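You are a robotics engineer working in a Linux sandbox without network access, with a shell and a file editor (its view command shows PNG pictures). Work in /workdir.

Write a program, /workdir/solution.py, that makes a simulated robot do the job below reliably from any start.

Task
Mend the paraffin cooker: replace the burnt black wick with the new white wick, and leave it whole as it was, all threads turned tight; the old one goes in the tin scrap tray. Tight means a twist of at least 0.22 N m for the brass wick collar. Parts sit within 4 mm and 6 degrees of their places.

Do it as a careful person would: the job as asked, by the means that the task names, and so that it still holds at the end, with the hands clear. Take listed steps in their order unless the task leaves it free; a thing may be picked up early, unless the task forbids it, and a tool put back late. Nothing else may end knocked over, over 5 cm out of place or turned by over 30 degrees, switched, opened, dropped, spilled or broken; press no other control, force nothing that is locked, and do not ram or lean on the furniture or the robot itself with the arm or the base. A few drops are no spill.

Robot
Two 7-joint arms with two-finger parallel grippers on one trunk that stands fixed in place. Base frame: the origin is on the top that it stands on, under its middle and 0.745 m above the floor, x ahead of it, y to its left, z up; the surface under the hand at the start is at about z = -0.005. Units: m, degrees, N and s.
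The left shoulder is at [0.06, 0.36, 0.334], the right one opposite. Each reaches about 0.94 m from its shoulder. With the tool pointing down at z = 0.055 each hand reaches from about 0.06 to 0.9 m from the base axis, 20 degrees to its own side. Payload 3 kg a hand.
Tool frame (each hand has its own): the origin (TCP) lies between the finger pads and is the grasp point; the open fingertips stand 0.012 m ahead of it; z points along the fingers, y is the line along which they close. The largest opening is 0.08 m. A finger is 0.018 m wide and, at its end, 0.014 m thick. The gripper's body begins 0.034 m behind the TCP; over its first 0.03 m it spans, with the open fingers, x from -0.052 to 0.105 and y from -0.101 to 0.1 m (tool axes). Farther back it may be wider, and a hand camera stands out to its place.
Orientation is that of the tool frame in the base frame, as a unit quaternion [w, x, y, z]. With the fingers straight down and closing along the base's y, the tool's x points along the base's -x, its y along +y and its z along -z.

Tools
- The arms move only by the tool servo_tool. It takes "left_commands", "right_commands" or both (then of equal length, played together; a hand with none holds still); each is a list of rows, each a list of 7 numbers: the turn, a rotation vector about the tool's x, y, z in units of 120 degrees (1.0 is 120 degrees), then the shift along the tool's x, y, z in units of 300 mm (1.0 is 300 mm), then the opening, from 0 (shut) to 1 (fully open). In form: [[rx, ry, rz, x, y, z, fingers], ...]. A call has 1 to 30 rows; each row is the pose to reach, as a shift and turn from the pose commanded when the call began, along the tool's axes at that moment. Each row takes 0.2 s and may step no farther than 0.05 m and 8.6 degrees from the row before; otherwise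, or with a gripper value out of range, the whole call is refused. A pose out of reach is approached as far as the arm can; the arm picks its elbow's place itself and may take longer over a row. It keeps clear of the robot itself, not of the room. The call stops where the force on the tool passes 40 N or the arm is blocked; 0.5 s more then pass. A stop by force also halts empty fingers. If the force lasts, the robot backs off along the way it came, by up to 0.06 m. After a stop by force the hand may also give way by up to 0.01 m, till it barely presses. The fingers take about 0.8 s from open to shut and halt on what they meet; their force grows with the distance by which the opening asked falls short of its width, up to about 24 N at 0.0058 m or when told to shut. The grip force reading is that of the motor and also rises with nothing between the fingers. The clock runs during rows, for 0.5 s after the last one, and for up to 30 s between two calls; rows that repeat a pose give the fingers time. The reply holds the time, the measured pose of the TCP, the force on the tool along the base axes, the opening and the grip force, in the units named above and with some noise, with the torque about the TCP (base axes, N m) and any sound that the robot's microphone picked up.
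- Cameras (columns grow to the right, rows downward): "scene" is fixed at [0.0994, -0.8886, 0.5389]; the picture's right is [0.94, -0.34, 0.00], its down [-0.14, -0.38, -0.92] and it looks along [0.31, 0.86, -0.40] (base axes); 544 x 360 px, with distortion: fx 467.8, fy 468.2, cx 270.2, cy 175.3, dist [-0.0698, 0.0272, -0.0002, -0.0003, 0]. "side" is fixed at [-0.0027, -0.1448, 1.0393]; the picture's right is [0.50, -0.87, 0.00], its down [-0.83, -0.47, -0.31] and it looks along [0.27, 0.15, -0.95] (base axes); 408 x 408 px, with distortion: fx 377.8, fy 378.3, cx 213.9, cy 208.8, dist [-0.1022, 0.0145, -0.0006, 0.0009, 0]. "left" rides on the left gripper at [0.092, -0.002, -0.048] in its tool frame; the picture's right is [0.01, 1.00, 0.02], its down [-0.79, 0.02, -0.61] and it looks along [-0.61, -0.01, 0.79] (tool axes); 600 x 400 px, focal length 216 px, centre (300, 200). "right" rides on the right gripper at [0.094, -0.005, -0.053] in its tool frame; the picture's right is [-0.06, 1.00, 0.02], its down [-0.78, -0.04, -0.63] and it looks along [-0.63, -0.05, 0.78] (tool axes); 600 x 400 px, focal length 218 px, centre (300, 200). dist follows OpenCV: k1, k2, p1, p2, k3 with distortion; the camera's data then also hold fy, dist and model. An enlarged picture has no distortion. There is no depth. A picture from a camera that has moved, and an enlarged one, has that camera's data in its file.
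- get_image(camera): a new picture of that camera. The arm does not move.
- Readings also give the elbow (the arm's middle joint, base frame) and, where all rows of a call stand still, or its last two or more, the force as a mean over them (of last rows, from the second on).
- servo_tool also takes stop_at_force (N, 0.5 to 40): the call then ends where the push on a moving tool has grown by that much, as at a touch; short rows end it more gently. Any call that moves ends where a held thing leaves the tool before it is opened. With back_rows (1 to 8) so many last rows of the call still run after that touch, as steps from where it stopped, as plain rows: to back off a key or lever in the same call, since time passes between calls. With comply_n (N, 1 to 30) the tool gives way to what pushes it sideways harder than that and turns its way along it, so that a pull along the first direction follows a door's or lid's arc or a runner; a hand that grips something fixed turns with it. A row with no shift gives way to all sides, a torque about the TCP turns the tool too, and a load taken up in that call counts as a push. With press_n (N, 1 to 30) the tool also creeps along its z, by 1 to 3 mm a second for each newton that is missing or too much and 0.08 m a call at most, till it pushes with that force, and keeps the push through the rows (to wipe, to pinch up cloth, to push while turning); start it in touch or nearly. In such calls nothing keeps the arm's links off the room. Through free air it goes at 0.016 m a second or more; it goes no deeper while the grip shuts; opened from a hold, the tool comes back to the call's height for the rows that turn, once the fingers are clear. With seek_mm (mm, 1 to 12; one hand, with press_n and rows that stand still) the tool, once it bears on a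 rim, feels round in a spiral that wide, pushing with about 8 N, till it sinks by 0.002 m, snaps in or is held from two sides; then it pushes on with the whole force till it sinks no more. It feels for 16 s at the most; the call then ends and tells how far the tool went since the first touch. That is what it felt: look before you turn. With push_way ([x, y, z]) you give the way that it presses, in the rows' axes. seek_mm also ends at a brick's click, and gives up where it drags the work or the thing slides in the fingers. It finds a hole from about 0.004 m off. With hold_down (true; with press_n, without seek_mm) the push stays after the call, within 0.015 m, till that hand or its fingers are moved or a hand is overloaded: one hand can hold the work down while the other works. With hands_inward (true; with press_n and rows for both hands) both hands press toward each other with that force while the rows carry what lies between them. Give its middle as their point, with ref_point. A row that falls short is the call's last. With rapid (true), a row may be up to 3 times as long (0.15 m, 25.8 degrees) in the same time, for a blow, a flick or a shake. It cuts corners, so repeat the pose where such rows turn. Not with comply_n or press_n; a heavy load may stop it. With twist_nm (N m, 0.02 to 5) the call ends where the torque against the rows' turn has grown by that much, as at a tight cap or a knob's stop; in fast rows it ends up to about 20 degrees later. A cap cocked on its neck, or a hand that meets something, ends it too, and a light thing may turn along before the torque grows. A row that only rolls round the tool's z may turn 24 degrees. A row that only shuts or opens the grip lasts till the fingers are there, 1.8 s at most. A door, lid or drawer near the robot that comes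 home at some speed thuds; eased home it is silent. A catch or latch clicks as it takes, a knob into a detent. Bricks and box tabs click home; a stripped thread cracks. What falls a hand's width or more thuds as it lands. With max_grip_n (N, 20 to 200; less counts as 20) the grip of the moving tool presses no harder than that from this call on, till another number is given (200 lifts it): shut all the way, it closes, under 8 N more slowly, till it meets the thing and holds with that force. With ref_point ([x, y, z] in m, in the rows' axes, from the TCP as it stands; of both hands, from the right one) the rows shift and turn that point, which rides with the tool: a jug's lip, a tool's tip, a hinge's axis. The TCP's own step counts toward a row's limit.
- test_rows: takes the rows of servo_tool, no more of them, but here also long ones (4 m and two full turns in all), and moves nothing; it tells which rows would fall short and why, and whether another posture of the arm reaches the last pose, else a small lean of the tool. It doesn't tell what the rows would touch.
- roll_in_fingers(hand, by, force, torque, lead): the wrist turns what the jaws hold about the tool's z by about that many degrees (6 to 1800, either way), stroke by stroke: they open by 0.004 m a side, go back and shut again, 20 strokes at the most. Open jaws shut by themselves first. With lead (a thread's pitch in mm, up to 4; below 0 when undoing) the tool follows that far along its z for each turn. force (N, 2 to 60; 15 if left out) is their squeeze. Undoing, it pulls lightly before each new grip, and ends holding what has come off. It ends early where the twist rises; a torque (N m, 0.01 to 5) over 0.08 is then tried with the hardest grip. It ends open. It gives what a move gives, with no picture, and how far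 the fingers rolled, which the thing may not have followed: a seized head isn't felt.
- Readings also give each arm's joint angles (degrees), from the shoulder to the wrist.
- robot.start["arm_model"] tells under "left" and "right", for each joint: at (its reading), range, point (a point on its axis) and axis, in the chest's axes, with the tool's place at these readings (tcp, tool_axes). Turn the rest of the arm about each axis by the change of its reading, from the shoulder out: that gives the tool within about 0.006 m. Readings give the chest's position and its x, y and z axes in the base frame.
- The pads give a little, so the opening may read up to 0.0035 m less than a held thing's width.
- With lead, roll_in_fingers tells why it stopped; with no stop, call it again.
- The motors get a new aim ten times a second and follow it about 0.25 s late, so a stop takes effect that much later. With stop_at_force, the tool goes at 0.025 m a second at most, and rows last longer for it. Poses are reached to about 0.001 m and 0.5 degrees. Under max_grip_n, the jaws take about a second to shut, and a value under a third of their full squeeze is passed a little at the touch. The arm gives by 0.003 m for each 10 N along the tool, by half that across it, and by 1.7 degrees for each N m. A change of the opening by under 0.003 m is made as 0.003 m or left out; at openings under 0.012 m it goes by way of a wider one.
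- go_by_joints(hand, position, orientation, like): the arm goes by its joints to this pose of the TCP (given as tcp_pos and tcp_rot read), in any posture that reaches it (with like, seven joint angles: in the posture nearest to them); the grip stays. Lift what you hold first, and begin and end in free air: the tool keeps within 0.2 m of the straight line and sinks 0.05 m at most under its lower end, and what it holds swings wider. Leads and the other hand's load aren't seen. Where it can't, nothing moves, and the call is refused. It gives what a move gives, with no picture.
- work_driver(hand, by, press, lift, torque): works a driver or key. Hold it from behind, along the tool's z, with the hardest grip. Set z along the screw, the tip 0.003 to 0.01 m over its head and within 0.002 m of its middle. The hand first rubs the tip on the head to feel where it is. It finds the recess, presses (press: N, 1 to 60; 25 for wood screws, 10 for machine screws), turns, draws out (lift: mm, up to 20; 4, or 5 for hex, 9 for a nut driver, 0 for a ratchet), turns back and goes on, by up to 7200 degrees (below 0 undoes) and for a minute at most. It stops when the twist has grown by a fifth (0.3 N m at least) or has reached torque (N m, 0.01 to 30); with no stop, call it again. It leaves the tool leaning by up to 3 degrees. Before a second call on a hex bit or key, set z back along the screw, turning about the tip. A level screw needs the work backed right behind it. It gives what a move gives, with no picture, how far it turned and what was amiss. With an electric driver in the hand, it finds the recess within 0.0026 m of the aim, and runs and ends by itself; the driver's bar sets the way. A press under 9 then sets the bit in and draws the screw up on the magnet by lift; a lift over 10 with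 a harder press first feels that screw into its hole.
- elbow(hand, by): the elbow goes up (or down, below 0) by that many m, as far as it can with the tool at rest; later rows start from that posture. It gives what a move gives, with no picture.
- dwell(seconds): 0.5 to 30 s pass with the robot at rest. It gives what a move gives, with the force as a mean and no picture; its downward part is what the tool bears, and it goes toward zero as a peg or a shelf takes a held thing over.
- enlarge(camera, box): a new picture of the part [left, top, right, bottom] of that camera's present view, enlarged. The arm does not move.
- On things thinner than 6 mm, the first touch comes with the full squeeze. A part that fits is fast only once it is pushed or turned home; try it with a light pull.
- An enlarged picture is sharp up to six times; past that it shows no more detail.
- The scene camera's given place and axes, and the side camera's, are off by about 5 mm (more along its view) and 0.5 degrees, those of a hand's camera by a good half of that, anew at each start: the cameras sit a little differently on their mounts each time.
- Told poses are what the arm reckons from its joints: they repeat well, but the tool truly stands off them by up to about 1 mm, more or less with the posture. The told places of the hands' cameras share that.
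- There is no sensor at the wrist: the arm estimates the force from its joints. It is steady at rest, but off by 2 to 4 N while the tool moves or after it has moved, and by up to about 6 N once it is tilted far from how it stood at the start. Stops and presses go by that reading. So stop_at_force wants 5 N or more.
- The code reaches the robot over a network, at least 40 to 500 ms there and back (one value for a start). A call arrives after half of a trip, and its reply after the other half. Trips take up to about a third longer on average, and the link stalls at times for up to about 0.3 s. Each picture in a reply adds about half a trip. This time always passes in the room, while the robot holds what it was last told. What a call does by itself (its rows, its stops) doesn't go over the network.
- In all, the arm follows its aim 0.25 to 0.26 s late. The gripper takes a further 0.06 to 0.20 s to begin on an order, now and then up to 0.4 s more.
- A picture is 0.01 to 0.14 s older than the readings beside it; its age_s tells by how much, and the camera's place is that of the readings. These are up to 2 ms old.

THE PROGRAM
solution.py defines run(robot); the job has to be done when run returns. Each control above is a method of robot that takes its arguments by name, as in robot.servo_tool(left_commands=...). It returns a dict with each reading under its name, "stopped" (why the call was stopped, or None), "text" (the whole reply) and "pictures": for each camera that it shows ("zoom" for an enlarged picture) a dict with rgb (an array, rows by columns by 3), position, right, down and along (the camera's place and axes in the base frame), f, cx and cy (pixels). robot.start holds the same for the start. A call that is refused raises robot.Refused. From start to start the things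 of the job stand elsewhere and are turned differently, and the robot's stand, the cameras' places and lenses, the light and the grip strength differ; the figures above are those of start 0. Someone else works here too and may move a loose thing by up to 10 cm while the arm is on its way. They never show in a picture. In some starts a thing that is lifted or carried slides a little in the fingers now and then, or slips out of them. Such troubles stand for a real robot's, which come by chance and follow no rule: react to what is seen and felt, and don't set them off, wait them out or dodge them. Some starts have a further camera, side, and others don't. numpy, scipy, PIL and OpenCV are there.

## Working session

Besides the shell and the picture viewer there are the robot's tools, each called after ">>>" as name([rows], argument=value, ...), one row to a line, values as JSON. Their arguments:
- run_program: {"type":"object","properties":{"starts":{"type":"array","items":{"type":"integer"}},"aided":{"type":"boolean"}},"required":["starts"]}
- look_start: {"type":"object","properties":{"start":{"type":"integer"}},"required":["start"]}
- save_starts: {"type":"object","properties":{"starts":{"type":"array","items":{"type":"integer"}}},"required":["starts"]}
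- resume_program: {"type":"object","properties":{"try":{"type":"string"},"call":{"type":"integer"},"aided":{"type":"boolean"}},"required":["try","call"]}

Start 0 reads:
clock: 0.0
left_tcp_pos: [0.4818, 0.0584, 0.3675]
left_tcp_rot: [0.0, 0.0, 1.0, 0.0]
left_ft_force: [0.1, 0.0, 0.0]
left_torque: [0.0, 0.0, -0.01]
left_width: 0.08
left_finger_force: 0.1
left_joint angles: [32.4, -6.5, 3.1, 120.8, 0.4, 65.7, 35.2]
left_elbow: [0.0968, 0.331, 0.657]
right_tcp_pos: [0.4535, -0.3993, 0.3503]
right_tcp_rot: [0.0, 0.001, 1.0, 0.0]
right_ft_force: [0.0, 0.0, 0.0]
right_torque: [0.01, -0.01, 0.0]
right_width: 0.08
right_finger_force: 0.0
right_joint angles: [-6.3, -27.7, 0.6, 143.8, 0.3, 63.9, -5.9]
right_elbow: [-0.0131, -0.3512, 0.652]
chest position: [-0.0001, -0.0001, 0.3341]
chest axes: [[1.0, -0.0005, 0.0], [0.0005, 1.0, 0.0], [0.0, 0.0, 1.0]]
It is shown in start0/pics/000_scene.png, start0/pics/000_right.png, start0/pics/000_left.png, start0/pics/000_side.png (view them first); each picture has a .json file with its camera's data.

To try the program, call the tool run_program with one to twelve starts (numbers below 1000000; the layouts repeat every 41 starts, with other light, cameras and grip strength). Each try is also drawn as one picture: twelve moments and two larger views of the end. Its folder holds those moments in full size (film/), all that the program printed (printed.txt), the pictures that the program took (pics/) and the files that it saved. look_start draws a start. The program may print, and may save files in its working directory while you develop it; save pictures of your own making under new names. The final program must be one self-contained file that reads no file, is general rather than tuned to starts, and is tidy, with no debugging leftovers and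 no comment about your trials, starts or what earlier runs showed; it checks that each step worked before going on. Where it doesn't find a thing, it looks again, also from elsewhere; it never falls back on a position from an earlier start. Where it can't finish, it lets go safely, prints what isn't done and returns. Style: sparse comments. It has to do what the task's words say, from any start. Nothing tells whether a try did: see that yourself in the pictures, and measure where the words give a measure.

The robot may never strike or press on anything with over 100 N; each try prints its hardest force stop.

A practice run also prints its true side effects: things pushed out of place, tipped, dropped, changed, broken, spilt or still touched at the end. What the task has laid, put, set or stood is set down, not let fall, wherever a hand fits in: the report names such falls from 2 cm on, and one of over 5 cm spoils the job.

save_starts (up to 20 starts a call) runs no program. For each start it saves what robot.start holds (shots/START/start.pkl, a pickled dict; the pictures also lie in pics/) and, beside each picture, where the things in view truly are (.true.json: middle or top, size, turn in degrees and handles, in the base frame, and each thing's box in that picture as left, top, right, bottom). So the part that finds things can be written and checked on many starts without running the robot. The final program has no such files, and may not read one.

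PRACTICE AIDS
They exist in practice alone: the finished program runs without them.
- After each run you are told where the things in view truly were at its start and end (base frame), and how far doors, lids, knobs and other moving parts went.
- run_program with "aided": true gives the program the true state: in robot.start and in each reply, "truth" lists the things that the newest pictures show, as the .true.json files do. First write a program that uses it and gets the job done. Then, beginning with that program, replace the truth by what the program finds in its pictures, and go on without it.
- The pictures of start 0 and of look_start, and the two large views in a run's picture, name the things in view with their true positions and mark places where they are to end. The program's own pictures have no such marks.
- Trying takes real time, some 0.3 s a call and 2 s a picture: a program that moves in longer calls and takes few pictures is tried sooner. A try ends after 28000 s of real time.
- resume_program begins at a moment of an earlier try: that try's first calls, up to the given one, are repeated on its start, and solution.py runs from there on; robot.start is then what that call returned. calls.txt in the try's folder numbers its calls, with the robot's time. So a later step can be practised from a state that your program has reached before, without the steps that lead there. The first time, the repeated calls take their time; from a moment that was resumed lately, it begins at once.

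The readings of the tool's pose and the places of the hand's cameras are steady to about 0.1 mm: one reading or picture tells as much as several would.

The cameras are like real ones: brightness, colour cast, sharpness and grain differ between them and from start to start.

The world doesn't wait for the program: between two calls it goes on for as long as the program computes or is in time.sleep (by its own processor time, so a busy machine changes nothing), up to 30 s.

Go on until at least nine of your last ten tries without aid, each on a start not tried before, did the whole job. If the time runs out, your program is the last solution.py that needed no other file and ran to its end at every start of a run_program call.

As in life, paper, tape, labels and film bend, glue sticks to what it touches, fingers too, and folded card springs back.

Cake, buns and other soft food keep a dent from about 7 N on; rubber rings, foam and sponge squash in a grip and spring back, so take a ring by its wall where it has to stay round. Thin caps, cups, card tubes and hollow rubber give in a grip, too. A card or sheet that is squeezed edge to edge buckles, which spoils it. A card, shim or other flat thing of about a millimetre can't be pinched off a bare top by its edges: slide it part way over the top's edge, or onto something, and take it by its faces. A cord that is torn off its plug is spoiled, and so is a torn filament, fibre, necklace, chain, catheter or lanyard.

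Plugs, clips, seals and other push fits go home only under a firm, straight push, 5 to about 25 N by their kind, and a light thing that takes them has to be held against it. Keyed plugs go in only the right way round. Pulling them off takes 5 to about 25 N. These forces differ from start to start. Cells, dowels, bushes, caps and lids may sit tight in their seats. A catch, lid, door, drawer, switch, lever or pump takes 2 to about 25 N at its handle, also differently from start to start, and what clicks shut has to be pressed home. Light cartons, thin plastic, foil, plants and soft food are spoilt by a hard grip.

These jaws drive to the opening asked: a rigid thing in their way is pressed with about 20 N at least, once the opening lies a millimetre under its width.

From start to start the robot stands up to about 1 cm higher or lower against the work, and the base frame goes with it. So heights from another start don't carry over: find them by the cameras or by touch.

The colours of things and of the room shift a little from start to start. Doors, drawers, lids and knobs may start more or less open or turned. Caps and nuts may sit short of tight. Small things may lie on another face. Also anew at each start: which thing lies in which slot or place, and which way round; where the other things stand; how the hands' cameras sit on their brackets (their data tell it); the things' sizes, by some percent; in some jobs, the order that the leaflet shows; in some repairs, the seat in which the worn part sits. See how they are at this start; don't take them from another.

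```bash
cd /workdir && ls -laR . | head -50 && for f in start0/pics/*.json; do echo $f; cat $f; echo; done; nproc; free -g; python3 -c "import cv2, scipy, numpy; print(cv2.__version__, scipy.__version__, numpy.__version__)"; pip list 2>/dev/null
```

```text
.:
total 16
drwxr-xr-x  4 agent agent 4096 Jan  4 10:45 .
drwxr-xr-x 22 root  root  4096 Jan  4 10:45 ..
drwxr-xr-x  2 agent agent 4096 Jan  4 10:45 pics
drwxr-xr-x  3 agent agent 4096 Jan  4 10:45 start0

./pics:
total 8
drwxr-xr-x 2 agent agent 4096 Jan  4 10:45 .
drwxr-xr-x 4 agent agent 4096 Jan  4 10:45 ..

./start0:
total 12
drwxr-xr-x 3 agent agent 4096 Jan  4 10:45 .
drwxr-xr-x 4 agent agent 4096 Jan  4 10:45 ..
drwxr-xr-x 2 agent agent 4096 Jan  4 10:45 pics

./start0/pics:
total 1200
drwxr-xr-x 2 agent agent   4096 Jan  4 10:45 .
drwxr-xr-x 3 agent agent   4096 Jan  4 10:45 ..
-rw-r--r-- 1 agent agent    199 Jan  1  1970 000_left.json
-rw-r--r-- 1 agent agent 316749 Jan  1  1970 000_left.png
-rw-r--r-- 1 agent agent    201 Jan  1  1970 000_right.json
-rw-r--r-- 1 agent agent 354036 Jan  1  1970 000_right.png
-rw-r--r-- 1 agent agent    277 Jan  1  1970 000_scene.json
-rw-r--r-- 1 agent agent 254235 Jan  1  1970 000_scene.png
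-rw-r--r-- 1 agent agent    277 Jan  1  1970 000_side.json
-rw-r--r-- 1 agent agent 268253 Jan  1  1970 000_side.png
start0/pics/000_left.json
{"position": [0.3904, 0.0545, 0.4154], "right": [-0.0138, 0.9997, -0.0198], "down": [0.7924, 0.023, 0.6096], "along": [0.6098, -0.0073, -0.7925], "f": 216.1, "cx": 300.0, "cy": 200.0, "age_s": 0.126}
start0/pics/000_right.json
{"position": [0.3607, -0.4038, 0.4032], "right": [0.0662, 0.9977, -0.0167], "down": [0.7767, -0.0411, 0.6285], "along": [0.6262, -0.0546, -0.7777], "f": 218.2, "cx": 300.0, "cy": 200.0, "age_s": 0.118}
start0/pics/000_scene.json
{"position": [0.0994, -0.8886, 0.5389], "right": [0.9417, -0.3365, 0.0], "down": [-0.1354, -0.379, -0.9154], "along": [0.308, 0.8621, -0.4025], "f": 467.8, "cx": 270.2, "cy": 175.3, "fy": 468.2, "dist": [-0.0698, 0.0272, -0.0002, -0.0003, 0], "model": "radial", "age_s": 0.127}
start0/pics/000_side.json
{"position": [-0.0027, -0.1448, 1.0393], "right": [0.496, -0.8683, 0.0], "down": [-0.8268, -0.4723, -0.3055], "along": [0.2653, 0.1515, -0.9522], "f": 377.8, "cx": 213.9, "cy": 208.8, "fy": 378.3, "dist": [-0.1022, 0.0145, -0.0006, 0.0009, 0], "model": "radial", "age_s": 0.12}
2
               total        used        free      shared  buff/cache   available
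Mem:               3           0           3           0           0           3
Swap:              0           0           0
4.12.0 1.16.1 2.3.5
```

View /workdir/start0/pics/000_scene.png

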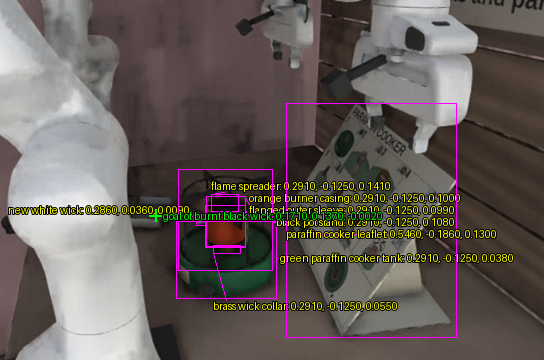

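View /workdir/start0/pics/000_right.png

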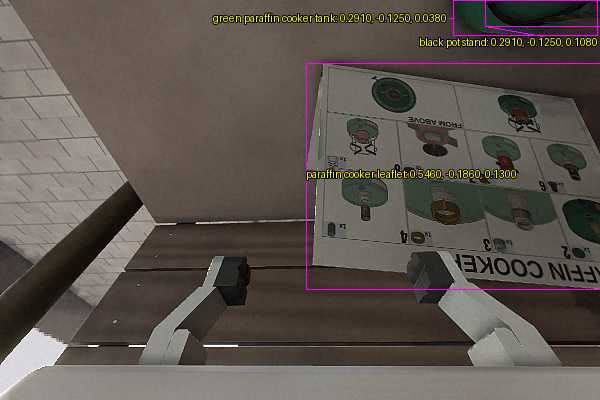

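View /workdir/start0/pics/000_left.png

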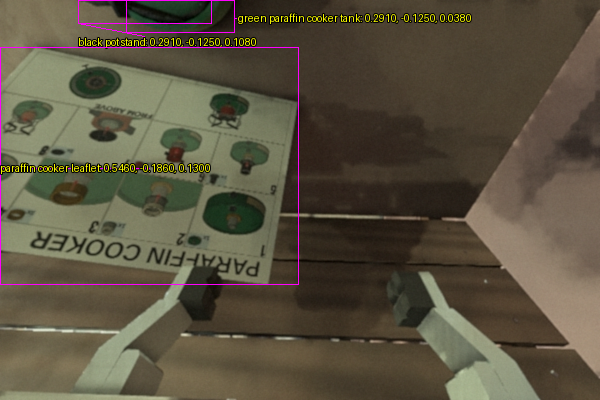

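View /workdir/start0/pics/000_side.png

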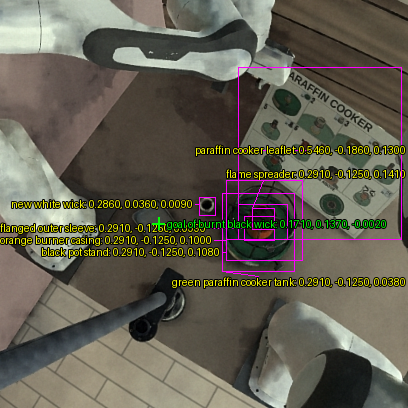

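>>> save_starts(starts=[0,1,2,3,4,5,6,7,8,9,10,11,12,13,14,15,16,17,18,19])

```text
shots/0: start.pkl, pics/000_scene.true.json, pics/000_right.true.json, pics/000_left.true.json, pics/000_side.true.json
shots/1: start.pkl, pics/000_scene.true.json, pics/000_right.true.json, pics/000_left.true.json, pics/000_side.true.json
shots/2: start.pkl, pics/000_scene.true.json, pics/000_right.true.json, pics/000_left.true.json, pics/000_side.true.json
shots/3: start.pkl, pics/000_scene.true.json, pics/000_right.true.json, pics/000_left.true.json, pics/000_side.true.json
shots/4: start.pkl, pics/000_scene.true.json, pics/000_right.true.json, pics/000_left.true.json, pics/000_side.true.json
shots/5: start.pkl, pics/000_scene.true.json, pics/000_right.true.json, pics/000_left.true.json, pics/000_side.true.json
shots/6: start.pkl, pics/000_scene.true.json, pics/000_right.true.json, pics/000_left.true.json, pics/000_side.true.json
shots/7: start.pkl, pics/000_scene.true.json, pics/000_right.true.json, pics/000_left.true.json, pics/000_side.true.json
shots/8: start.pkl, pics/000_scene.true.json, pics/000_right.true.json, pics/000_left.true.json, pics/000_side.true.json
shots/9: start.pkl, pics/000_scene.true.json, pics/000_right.true.json, pics/000_left.true.json, pics/000_side.true.json
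shots/10: start.pkl, pics/000_scene.true.json, pics/000_right.true.json, pics/000_left.true.json, pics/000_side.true.json
shots/11: start.pkl, pics/000_scene.true.json, pics/000_right.true.json, pics/000_left.true.json, pics/000_side.true.json
shots/12: start.pkl, pics/000_scene.true.json, pics/000_right.true.json, pics/000_left.true.json, pics/000_side.true.json
shots/13: start.pkl, pics/000_scene.true.json, pics/000_right.true.json, pics/000_left.true.json, pics/000_side.true.json
shots/14: start.pkl, pics/000_scene.true.json, pics/000_right.true.json, pics/000_left.true.json, pics/000_side.true.json
shots/15: start.pkl, pics/000_scene.true.json, pics/000_right.true.json, pics/000_left.true.json, pics/000_side.true.json
shots/16: start.pkl, pics/000_scene.true.json, pics/000_right.true.json, pics/000_left.true.json, pics/000_side.true.json
shots/17: start.pkl, pics/000_scene.true.json, pics/000_right.true.json, pics/000_left.true.json, pics/000_side.true.json
shots/18: start.pkl, pics/000_scene.true.json, pics/000_right.true.json, pics/000_left.true.json, pics/000_side.true.json
shots/19: start.pkl, pics/000_scene.true.json, pics/000_right.true.json, pics/000_left.true.json, pics/000_side.true.json
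```

```bash
cd /workdir && ls shots/0 shots/0/pics; for c in scene side left; do echo $c; python3 -c "
import json
d=json.load(open('shots/0/pics/000_$c.true.json'))
if isinstance(d,list):
  for x in d: print(x)
else:
  for k,v in d.items():
    if isinstance(v,list):
      for x in v: print(k,x)
    else: print(k,v)
"; done
python3 -c "
import pickle
d=pickle.load(open('shots/0/start.pkl','rb'))
for k,v in d.items():
  if k=='pictures':
    for c,p in v.items(): print(c,{a:(b if a!='rgb' else b.shape) for a,b in p.items()})
  else: print(k,repr(v))
"
```

```text
shots/0:
pics
start.pkl

shots/0/pics:
000_left.json
000_left.png
000_left.true.json
000_right.json
000_right.png
000_right.true.json
000_scene.json
000_scene.png
000_scene.true.json
000_side.json
000_side.png
000_side.true.json
scene
time_s 0.0
things {'name': 'green paraffin cooker tank', 'centre': [0.291, -0.125, 0.038], 'size': [0.196, 0.196, 0.088], 'yaw': -78.0, 'tilt': 0, 'foot_top_z': [-0.005, 0.082], 'box': [176, 221, 276, 298]}
things {'name': 'new white wick', 'centre': [0.286, 0.036, 0.009], 'size': [0.046, 0.046, 0.03], 'yaw': -73.0, 'tilt': 0, 'foot_top_z': [-0.005, 0.024], 'box': [196, 214, 206, 225]}
things {'name': 'flanged outer sleeve', 'centre': [0.291, -0.125, 0.099], 'size': [0.08, 0.08, 0.069], 'yaw': -78.0, 'tilt': 0, 'foot_top_z': [0.065, 0.134], 'box': [205, 205, 245, 247]}
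things {'name': 'orange burner casing', 'centre': [0.291, -0.125, 0.1], 'size': [0.126, 0.074, 0.065], 'yaw': -78.0, 'tilt': 0, 'foot_top_z': [0.068, 0.133], 'box': [206, 196, 245, 246]}
things {'name': 'flame spreader', 'centre': [0.291, -0.125, 0.141], 'size': [0.054, 0.054, 0.024], 'yaw': -78.0, 'tilt': 0, 'foot_top_z': [0.129, 0.153], 'box': [211, 194, 238, 211]}
things {'name': 'black pot stand', 'centre': [0.291, -0.125, 0.108], 'size': [0.183, 0.183, 0.132], 'yaw': -78.0, 'tilt': 0, 'foot_top_z': [0.042, 0.173], 'box': [178, 169, 272, 270]}
things {'name': 'brass wick collar', 'centre': [0.291, -0.125, 0.055], 'size': [0.054, 0.054, 0.02], 'yaw': -78.0, 'tilt': 0, 'foot_top_z': [0.045, 0.065], 'box': [213, 245, 240, 253]}
things {'name': 'tin scrap tray', 'top': [0.171, 0.137, -0.002], 'size': [0.104, 0.084], 'yaw': -115.0}
things {'name': 'paraffin cooker leaflet', 'centre': [0.546, -0.186, 0.13], 'size': [0.429, 0.197, 0.271], 'yaw': -100.0, 'tilt': 0, 'foot_top_z': [-0.005, 0.266], 'box': [286, 103, 456, 337]}
side
time_s 0.0
things {'name': 'green paraffin cooker tank', 'centre': [0.291, -0.125, 0.038], 'size': [0.196, 0.196, 0.088], 'yaw': -78.0, 'tilt': 0, 'foot_top_z': [-0.005, 0.082], 'box': [222, 193, 294, 271]}
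things {'name': 'new white wick', 'centre': [0.286, 0.036, 0.009], 'size': [0.046, 0.046, 0.03], 'yaw': -73.0, 'tilt': 0, 'foot_top_z': [-0.005, 0.024], 'box': [199, 197, 215, 215]}
things {'name': 'flanged outer sleeve', 'centre': [0.291, -0.125, 0.099], 'size': [0.08, 0.08, 0.069], 'yaw': -78.0, 'tilt': 0, 'foot_top_z': [0.065, 0.134], 'box': [244, 216, 274, 240]}
things {'name': 'orange burner casing', 'centre': [0.291, -0.125, 0.1], 'size': [0.126, 0.074, 0.065], 'yaw': -78.0, 'tilt': 0, 'foot_top_z': [0.068, 0.133], 'box': [238, 204, 287, 239]}
things {'name': 'flame spreader', 'centre': [0.291, -0.125, 0.141], 'size': [0.054, 0.054, 0.024], 'yaw': -78.0, 'tilt': 0, 'foot_top_z': [0.129, 0.153], 'box': [252, 208, 274, 229]}
things {'name': 'black pot stand', 'centre': [0.291, -0.125, 0.108], 'size': [0.183, 0.183, 0.132], 'yaw': -78.0, 'tilt': 0, 'foot_top_z': [0.042, 0.173], 'box': [226, 180, 302, 260]}
things {'name': 'brass wick collar', 'centre': [0.291, -0.125, 0.055], 'size': [0.054, 0.054, 0.02], 'yaw': -78.0, 'tilt': 0, 'foot_top_z': [0.045, 0.065]}
things {'name': 'tin scrap tray', 'top': [0.171, 0.137, -0.002], 'size': [0.104, 0.084], 'yaw': -115.0}
things {'name': 'paraffin cooker leaflet', 'centre': [0.546, -0.186, 0.13], 'size': [0.429, 0.197, 0.271], 'yaw': -100.0, 'tilt': 0, 'foot_top_z': [-0.005, 0.266], 'box': [238, 67, 401, 239]}
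left
time_s 0.0
things {'name': 'green paraffin cooker tank', 'centre': [0.291, -0.125, 0.038], 'size': [0.196, 0.196, 0.088], 'yaw': -78.0, 'tilt': 0, 'foot_top_z': [-0.005, 0.082], 'box': [126, 0, 234, 32]}
things {'name': 'new white wick', 'centre': [0.286, 0.036, 0.009], 'size': [0.046, 0.046, 0.03], 'yaw': -73.0, 'tilt': 0, 'foot_top_z': [-0.005, 0.024]}
things {'name': 'flanged outer sleeve', 'centre': [0.291, -0.125, 0.099], 'size': [0.08, 0.08, 0.069], 'yaw': -78.0, 'tilt': 0, 'foot_top_z': [0.065, 0.134]}
things {'name': 'orange burner casing', 'centre': [0.291, -0.125, 0.1], 'size': [0.126, 0.074, 0.065], 'yaw': -78.0, 'tilt': 0, 'foot_top_z': [0.068, 0.133]}
things {'name': 'flame spreader', 'centre': [0.291, -0.125, 0.141], 'size': [0.054, 0.054, 0.024], 'yaw': -78.0, 'tilt': 0, 'foot_top_z': [0.129, 0.153]}
things {'name': 'black pot stand', 'centre': [0.291, -0.125, 0.108], 'size': [0.183, 0.183, 0.132], 'yaw': -78.0, 'tilt': 0, 'foot_top_z': [0.042, 0.173], 'box': [78, 0, 211, 23]}
things {'name': 'brass wick collar', 'centre': [0.291, -0.125, 0.055], 'size': [0.054, 0.054, 0.02], 'yaw': -78.0, 'tilt': 0, 'foot_top_z': [0.045, 0.065]}
things {'name': 'tin scrap tray', 'top': [0.171, 0.137, -0.002], 'size': [0.104, 0.084], 'yaw': -115.0}
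things {'name': 'paraffin cooker leaflet', 'centre': [0.546, -0.186, 0.13], 'size': [0.429, 0.197, 0.271], 'yaw': -100.0, 'tilt': 0, 'foot_top_z': [-0.005, 0.266], 'box': [0, 47, 298, 284]}
stopped None
text 'clock: 0.0\nleft_tcp_pos: [0.4818, 0.0584, 0.3675]\nleft_tcp_rot: [0.0, 0.0, 1.0, 0.0]\nleft_ft_force: [0.1, 0.0, 0.0]\nleft_torque: [0.0, 0.0, -0.01]\nleft_width: 0.08\nleft_finger_force: 0.1\nleft_joint angles: [32.4, -6.5, 3.1, 120.8, 0.4, 65.7, 35.2]\nleft_elbow: [0.0968, 0.331, 0.657]\nright_tcp_pos: [0.4535, -0.3993, 0.3503]\nright_tcp_rot: [0.0, 0.001, 1.0, 0.0]\nright_ft_force: [0.0, 0.0, 0.0]\nright_torque: [0.01, -0.01, 0.0]\nright_width: 0.08\nright_finger_force: 0.0\nright_joint angles: [-6.3, -27.7, 0.6, 143.8, 0.3, 63.9, -5.9]\nright_elbow: [-0.0131, -0.3512, 0.652]\nchest position: [-0.0001, -0.0001, 0.3341]\nchest axes: [[1.0, -0.0005, 0.0], [0.0005, 1.0, 0.0], [0.0, 0.0, 1.0]]'
clock 0.0
left_tcp_pos [0.4818, 0.0584, 0.3675]
left_tcp_rot [0.0, 0.0, 1.0, 0.0]
left_ft_force [0.1, 0.0, 0.0]
left_torque [0.0, 0.0, -0.01]
left_width 0.08
left_finger_force 0.1
left_joint angles [32.4, -6.5, 3.1, 120.8, 0.4, 65.7, 35.2]
left_elbow [0.0968, 0.331, 0.657]
right_tcp_pos [0.4535, -0.3993, 0.3503]
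right_tcp_rot [0.0, 0.001, 1.0, 0.0]
right_ft_force [0.0, 0.0, 0.0]
right_torque [0.01, -0.01, 0.0]
right_width 0.08
right_finger_force 0.0
right_joint angles [-6.3, -27.7, 0.6, 143.8, 0.3, 63.9, -5.9]
right_elbow [-0.0131, -0.3512, 0.652]
chest position [-0.0001, -0.0001, 0.3341]
chest axes [[1.0, -0.0005, 0.0], [0.0005, 1.0, 0.0], [0.0, 0.0, 1.0]]
scene {'position': array([ 0.0994, -0.8886,  0.5389]), 'right': array([ 0.9417, -0.3365,  0.    ]), 'down': array([-0.1354, -0.379 , -0.9154]), 'along': array([ 0.308 ,  0.8621, -0.4025]), 'f': 467.8, 'cx': 270.2, 'cy': 175.3, 'fy': 468.2, 'dist': array([-0.0698,  0.0272, -0.0002, -0.0003,  0.    ]), 'model': 'radial', 'age_s': 0.127, 'rgb': (360, 544, 3)}
right {'position': array([ 0.3607, -0.4038,  0.4032]), 'right': array([ 0.0662,  0.9977, -0.0167]), 'down': array([ 0.7767, -0.0411,  0.6285]), 'along': array([ 0.6262, -0.0546, -0.7777]), 'f': 218.2, 'cx': 300.0, 'cy': 200.0, 'age_s': 0.118, 'rgb': (400, 600, 3)}
left {'position': array([0.3904, 0.0545, 0.4154]), 'right': array([-0.0138,  0.9997, -0.0198]), 'down': array([0.7924, 0.023 , 0.6096]), 'along': array([ 0.6098, -0.0073, -0.7925]), 'f': 216.1, 'cx': 300.0, 'cy': 200.0, 'age_s': 0.126, 'rgb': (400, 600, 3)}
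side {'position': array([-0.0027, -0.1448,  1.0393]), 'right': array([ 0.496 , -0.8683,  0.    ]), 'down': array([-0.8268, -0.4723, -0.3055]), 'along': array([ 0.2653,  0.1515, -0.9522]), 'f': 377.8, 'cx': 213.9, 'cy': 208.8, 'fy': 378.3, 'dist': array([-0.1022,  0.0145, -0.0006,  0.0009,  0.    ]), 'model': 'radial', 'age_s': 0.12, 'rgb': (408, 408, 3)}
arm_model {'left': {'at': [32.37, -6.48, 3.07, 120.77, 0.38, 65.67, 35.25], 'range': [[-164.0, 164.0], [-99.0, 99.0], [-164.0, 164.0], [6.0, 174.0], [-164.0, 164.0], [-33.0, 179.0], [-209.0, 119.0]], 'point': [[0.06, 0.36, 0.0], [0.06, 0.36, 0.0], [0.0299, 0.3791, 0.314], [0.0967, 0.3315, 0.3233], [0.4098, 0.1095, 0.2405], [0.4098, 0.1095, 0.2405], [0.4817, 0.0586, 0.1335]], 'axis': [[0.0, 0.0, -1.0], [0.5354, 0.8446, 0.0], [0.0953, -0.0604, -0.9936], [0.5795, 0.815, 0.006], [-0.7442, 0.5261, 0.4116], [0.5773, 0.8166, 0.0], [-0.0003, 0.0003, 1.0]], 'slides': [False, False, False, False, False, False, False], 'tcp': [0.4818, 0.0586, 0.0335], 'tool_axes': [[-1.0, 0.0002, -0.0003], [0.0002, 1.0, -0.0003], [0.0003, -0.0003, -1.0]]}, 'right': {'at': [-6.27, -27.66, 0.56, 143.77, 0.28, 63.88, -5.86], 'range': [[-164.0, 164.0], [-99.0, 99.0], [-164.0, 164.0], [6.0, 174.0], [-164.0, 164.0], [-33.0, 179.0], [-209.0, 119.0]], 'point': [[0.06, -0.36, 0.0], [0.06, -0.36, 0.0], [-0.0858, -0.344, 0.2799], [-0.0131, -0.3512, 0.3182], [0.366, -0.39, 0.2233], [0.366, -0.39, 0.2233], [0.4536, -0.399, 0.1163]], 'axis': [[0.0, 0.0, 1.0], [0.1093, 0.994, 0.0], [-0.4615, 0.0507, 0.8857], [0.1007, 0.9949, -0.0045], [0.8932, -0.0924, -0.4401], [0.1028, 0.9947, -0.0001], [0.0001, -0.0002, -1.0]], 'slides': [False, False, False, False, False, False, False], 'tcp': [0.4536, -0.399, 0.0163], 'tool_axes': [[-1.0, 0.0007, -0.0001], [0.0007, 1.0, -0.0002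], [0.0001, -0.0002, -1.0]]}}
```

>>> save_starts(starts=[20,21,22,23,24,25,26,27,28,29,30,31,32,33,34,35,36,37,38,39])

```text
shots/20: start.pkl, pics/000_scene.true.json, pics/000_right.true.json, pics/000_left.true.json, pics/000_side.true.json
shots/21: start.pkl, pics/000_scene.true.json, pics/000_right.true.json, pics/000_left.true.json, pics/000_side.true.json
shots/22: start.pkl, pics/000_scene.true.json, pics/000_right.true.json, pics/000_left.true.json, pics/000_side.true.json
shots/23: start.pkl, pics/000_scene.true.json, pics/000_right.true.json, pics/000_left.true.json, pics/000_side.true.json
shots/24: start.pkl, pics/000_scene.true.json, pics/000_right.true.json, pics/000_left.true.json, pics/000_side.true.json
shots/25: start.pkl, pics/000_scene.true.json, pics/000_right.true.json, pics/000_left.true.json, pics/000_side.true.json
shots/26: start.pkl, pics/000_scene.true.json, pics/000_right.true.json, pics/000_left.true.json, pics/000_side.true.json
shots/27: start.pkl, pics/000_scene.true.json, pics/000_right.true.json, pics/000_left.true.json, pics/000_side.true.json
shots/28: start.pkl, pics/000_scene.true.json, pics/000_right.true.json, pics/000_left.true.json, pics/000_side.true.json
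shots/29: start.pkl, pics/000_scene.true.json, pics/000_right.true.json, pics/000_left.true.json, pics/000_side.true.json
shots/30: start.pkl, pics/000_scene.true.json, pics/000_right.true.json, pics/000_left.true.json, pics/000_side.true.json
shots/31: start.pkl, pics/000_scene.true.json, pics/000_right.true.json, pics/000_left.true.json, pics/000_side.true.json
shots/32: start.pkl, pics/000_scene.true.json, pics/000_right.true.json, pics/000_left.true.json, pics/000_side.true.json
shots/33: start.pkl, pics/000_scene.true.json, pics/000_right.true.json, pics/000_left.true.json, pics/000_side.true.json
shots/34: start.pkl, pics/000_scene.true.json, pics/000_right.true.json, pics/000_left.true.json, pics/000_side.true.json
shots/35: start.pkl, pics/000_scene.true.json, pics/000_right.true.json, pics/000_left.true.json, pics/000_side.true.json
shots/36: start.pkl, pics/000_scene.true.json, pics/000_right.true.json, pics/000_left.true.json, pics/000_side.true.json
shots/37: start.pkl, pics/000_scene.true.json, pics/000_right.true.json, pics/000_left.true.json, pics/000_side.true.json
shots/38: start.pkl, pics/000_scene.true.json, pics/000_right.true.json, pics/000_left.true.json, pics/000_side.true.json
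shots/39: start.pkl, pics/000_scene.true.json, pics/000_right.true.json, pics/000_left.true.json, pics/000_side.true.json
```

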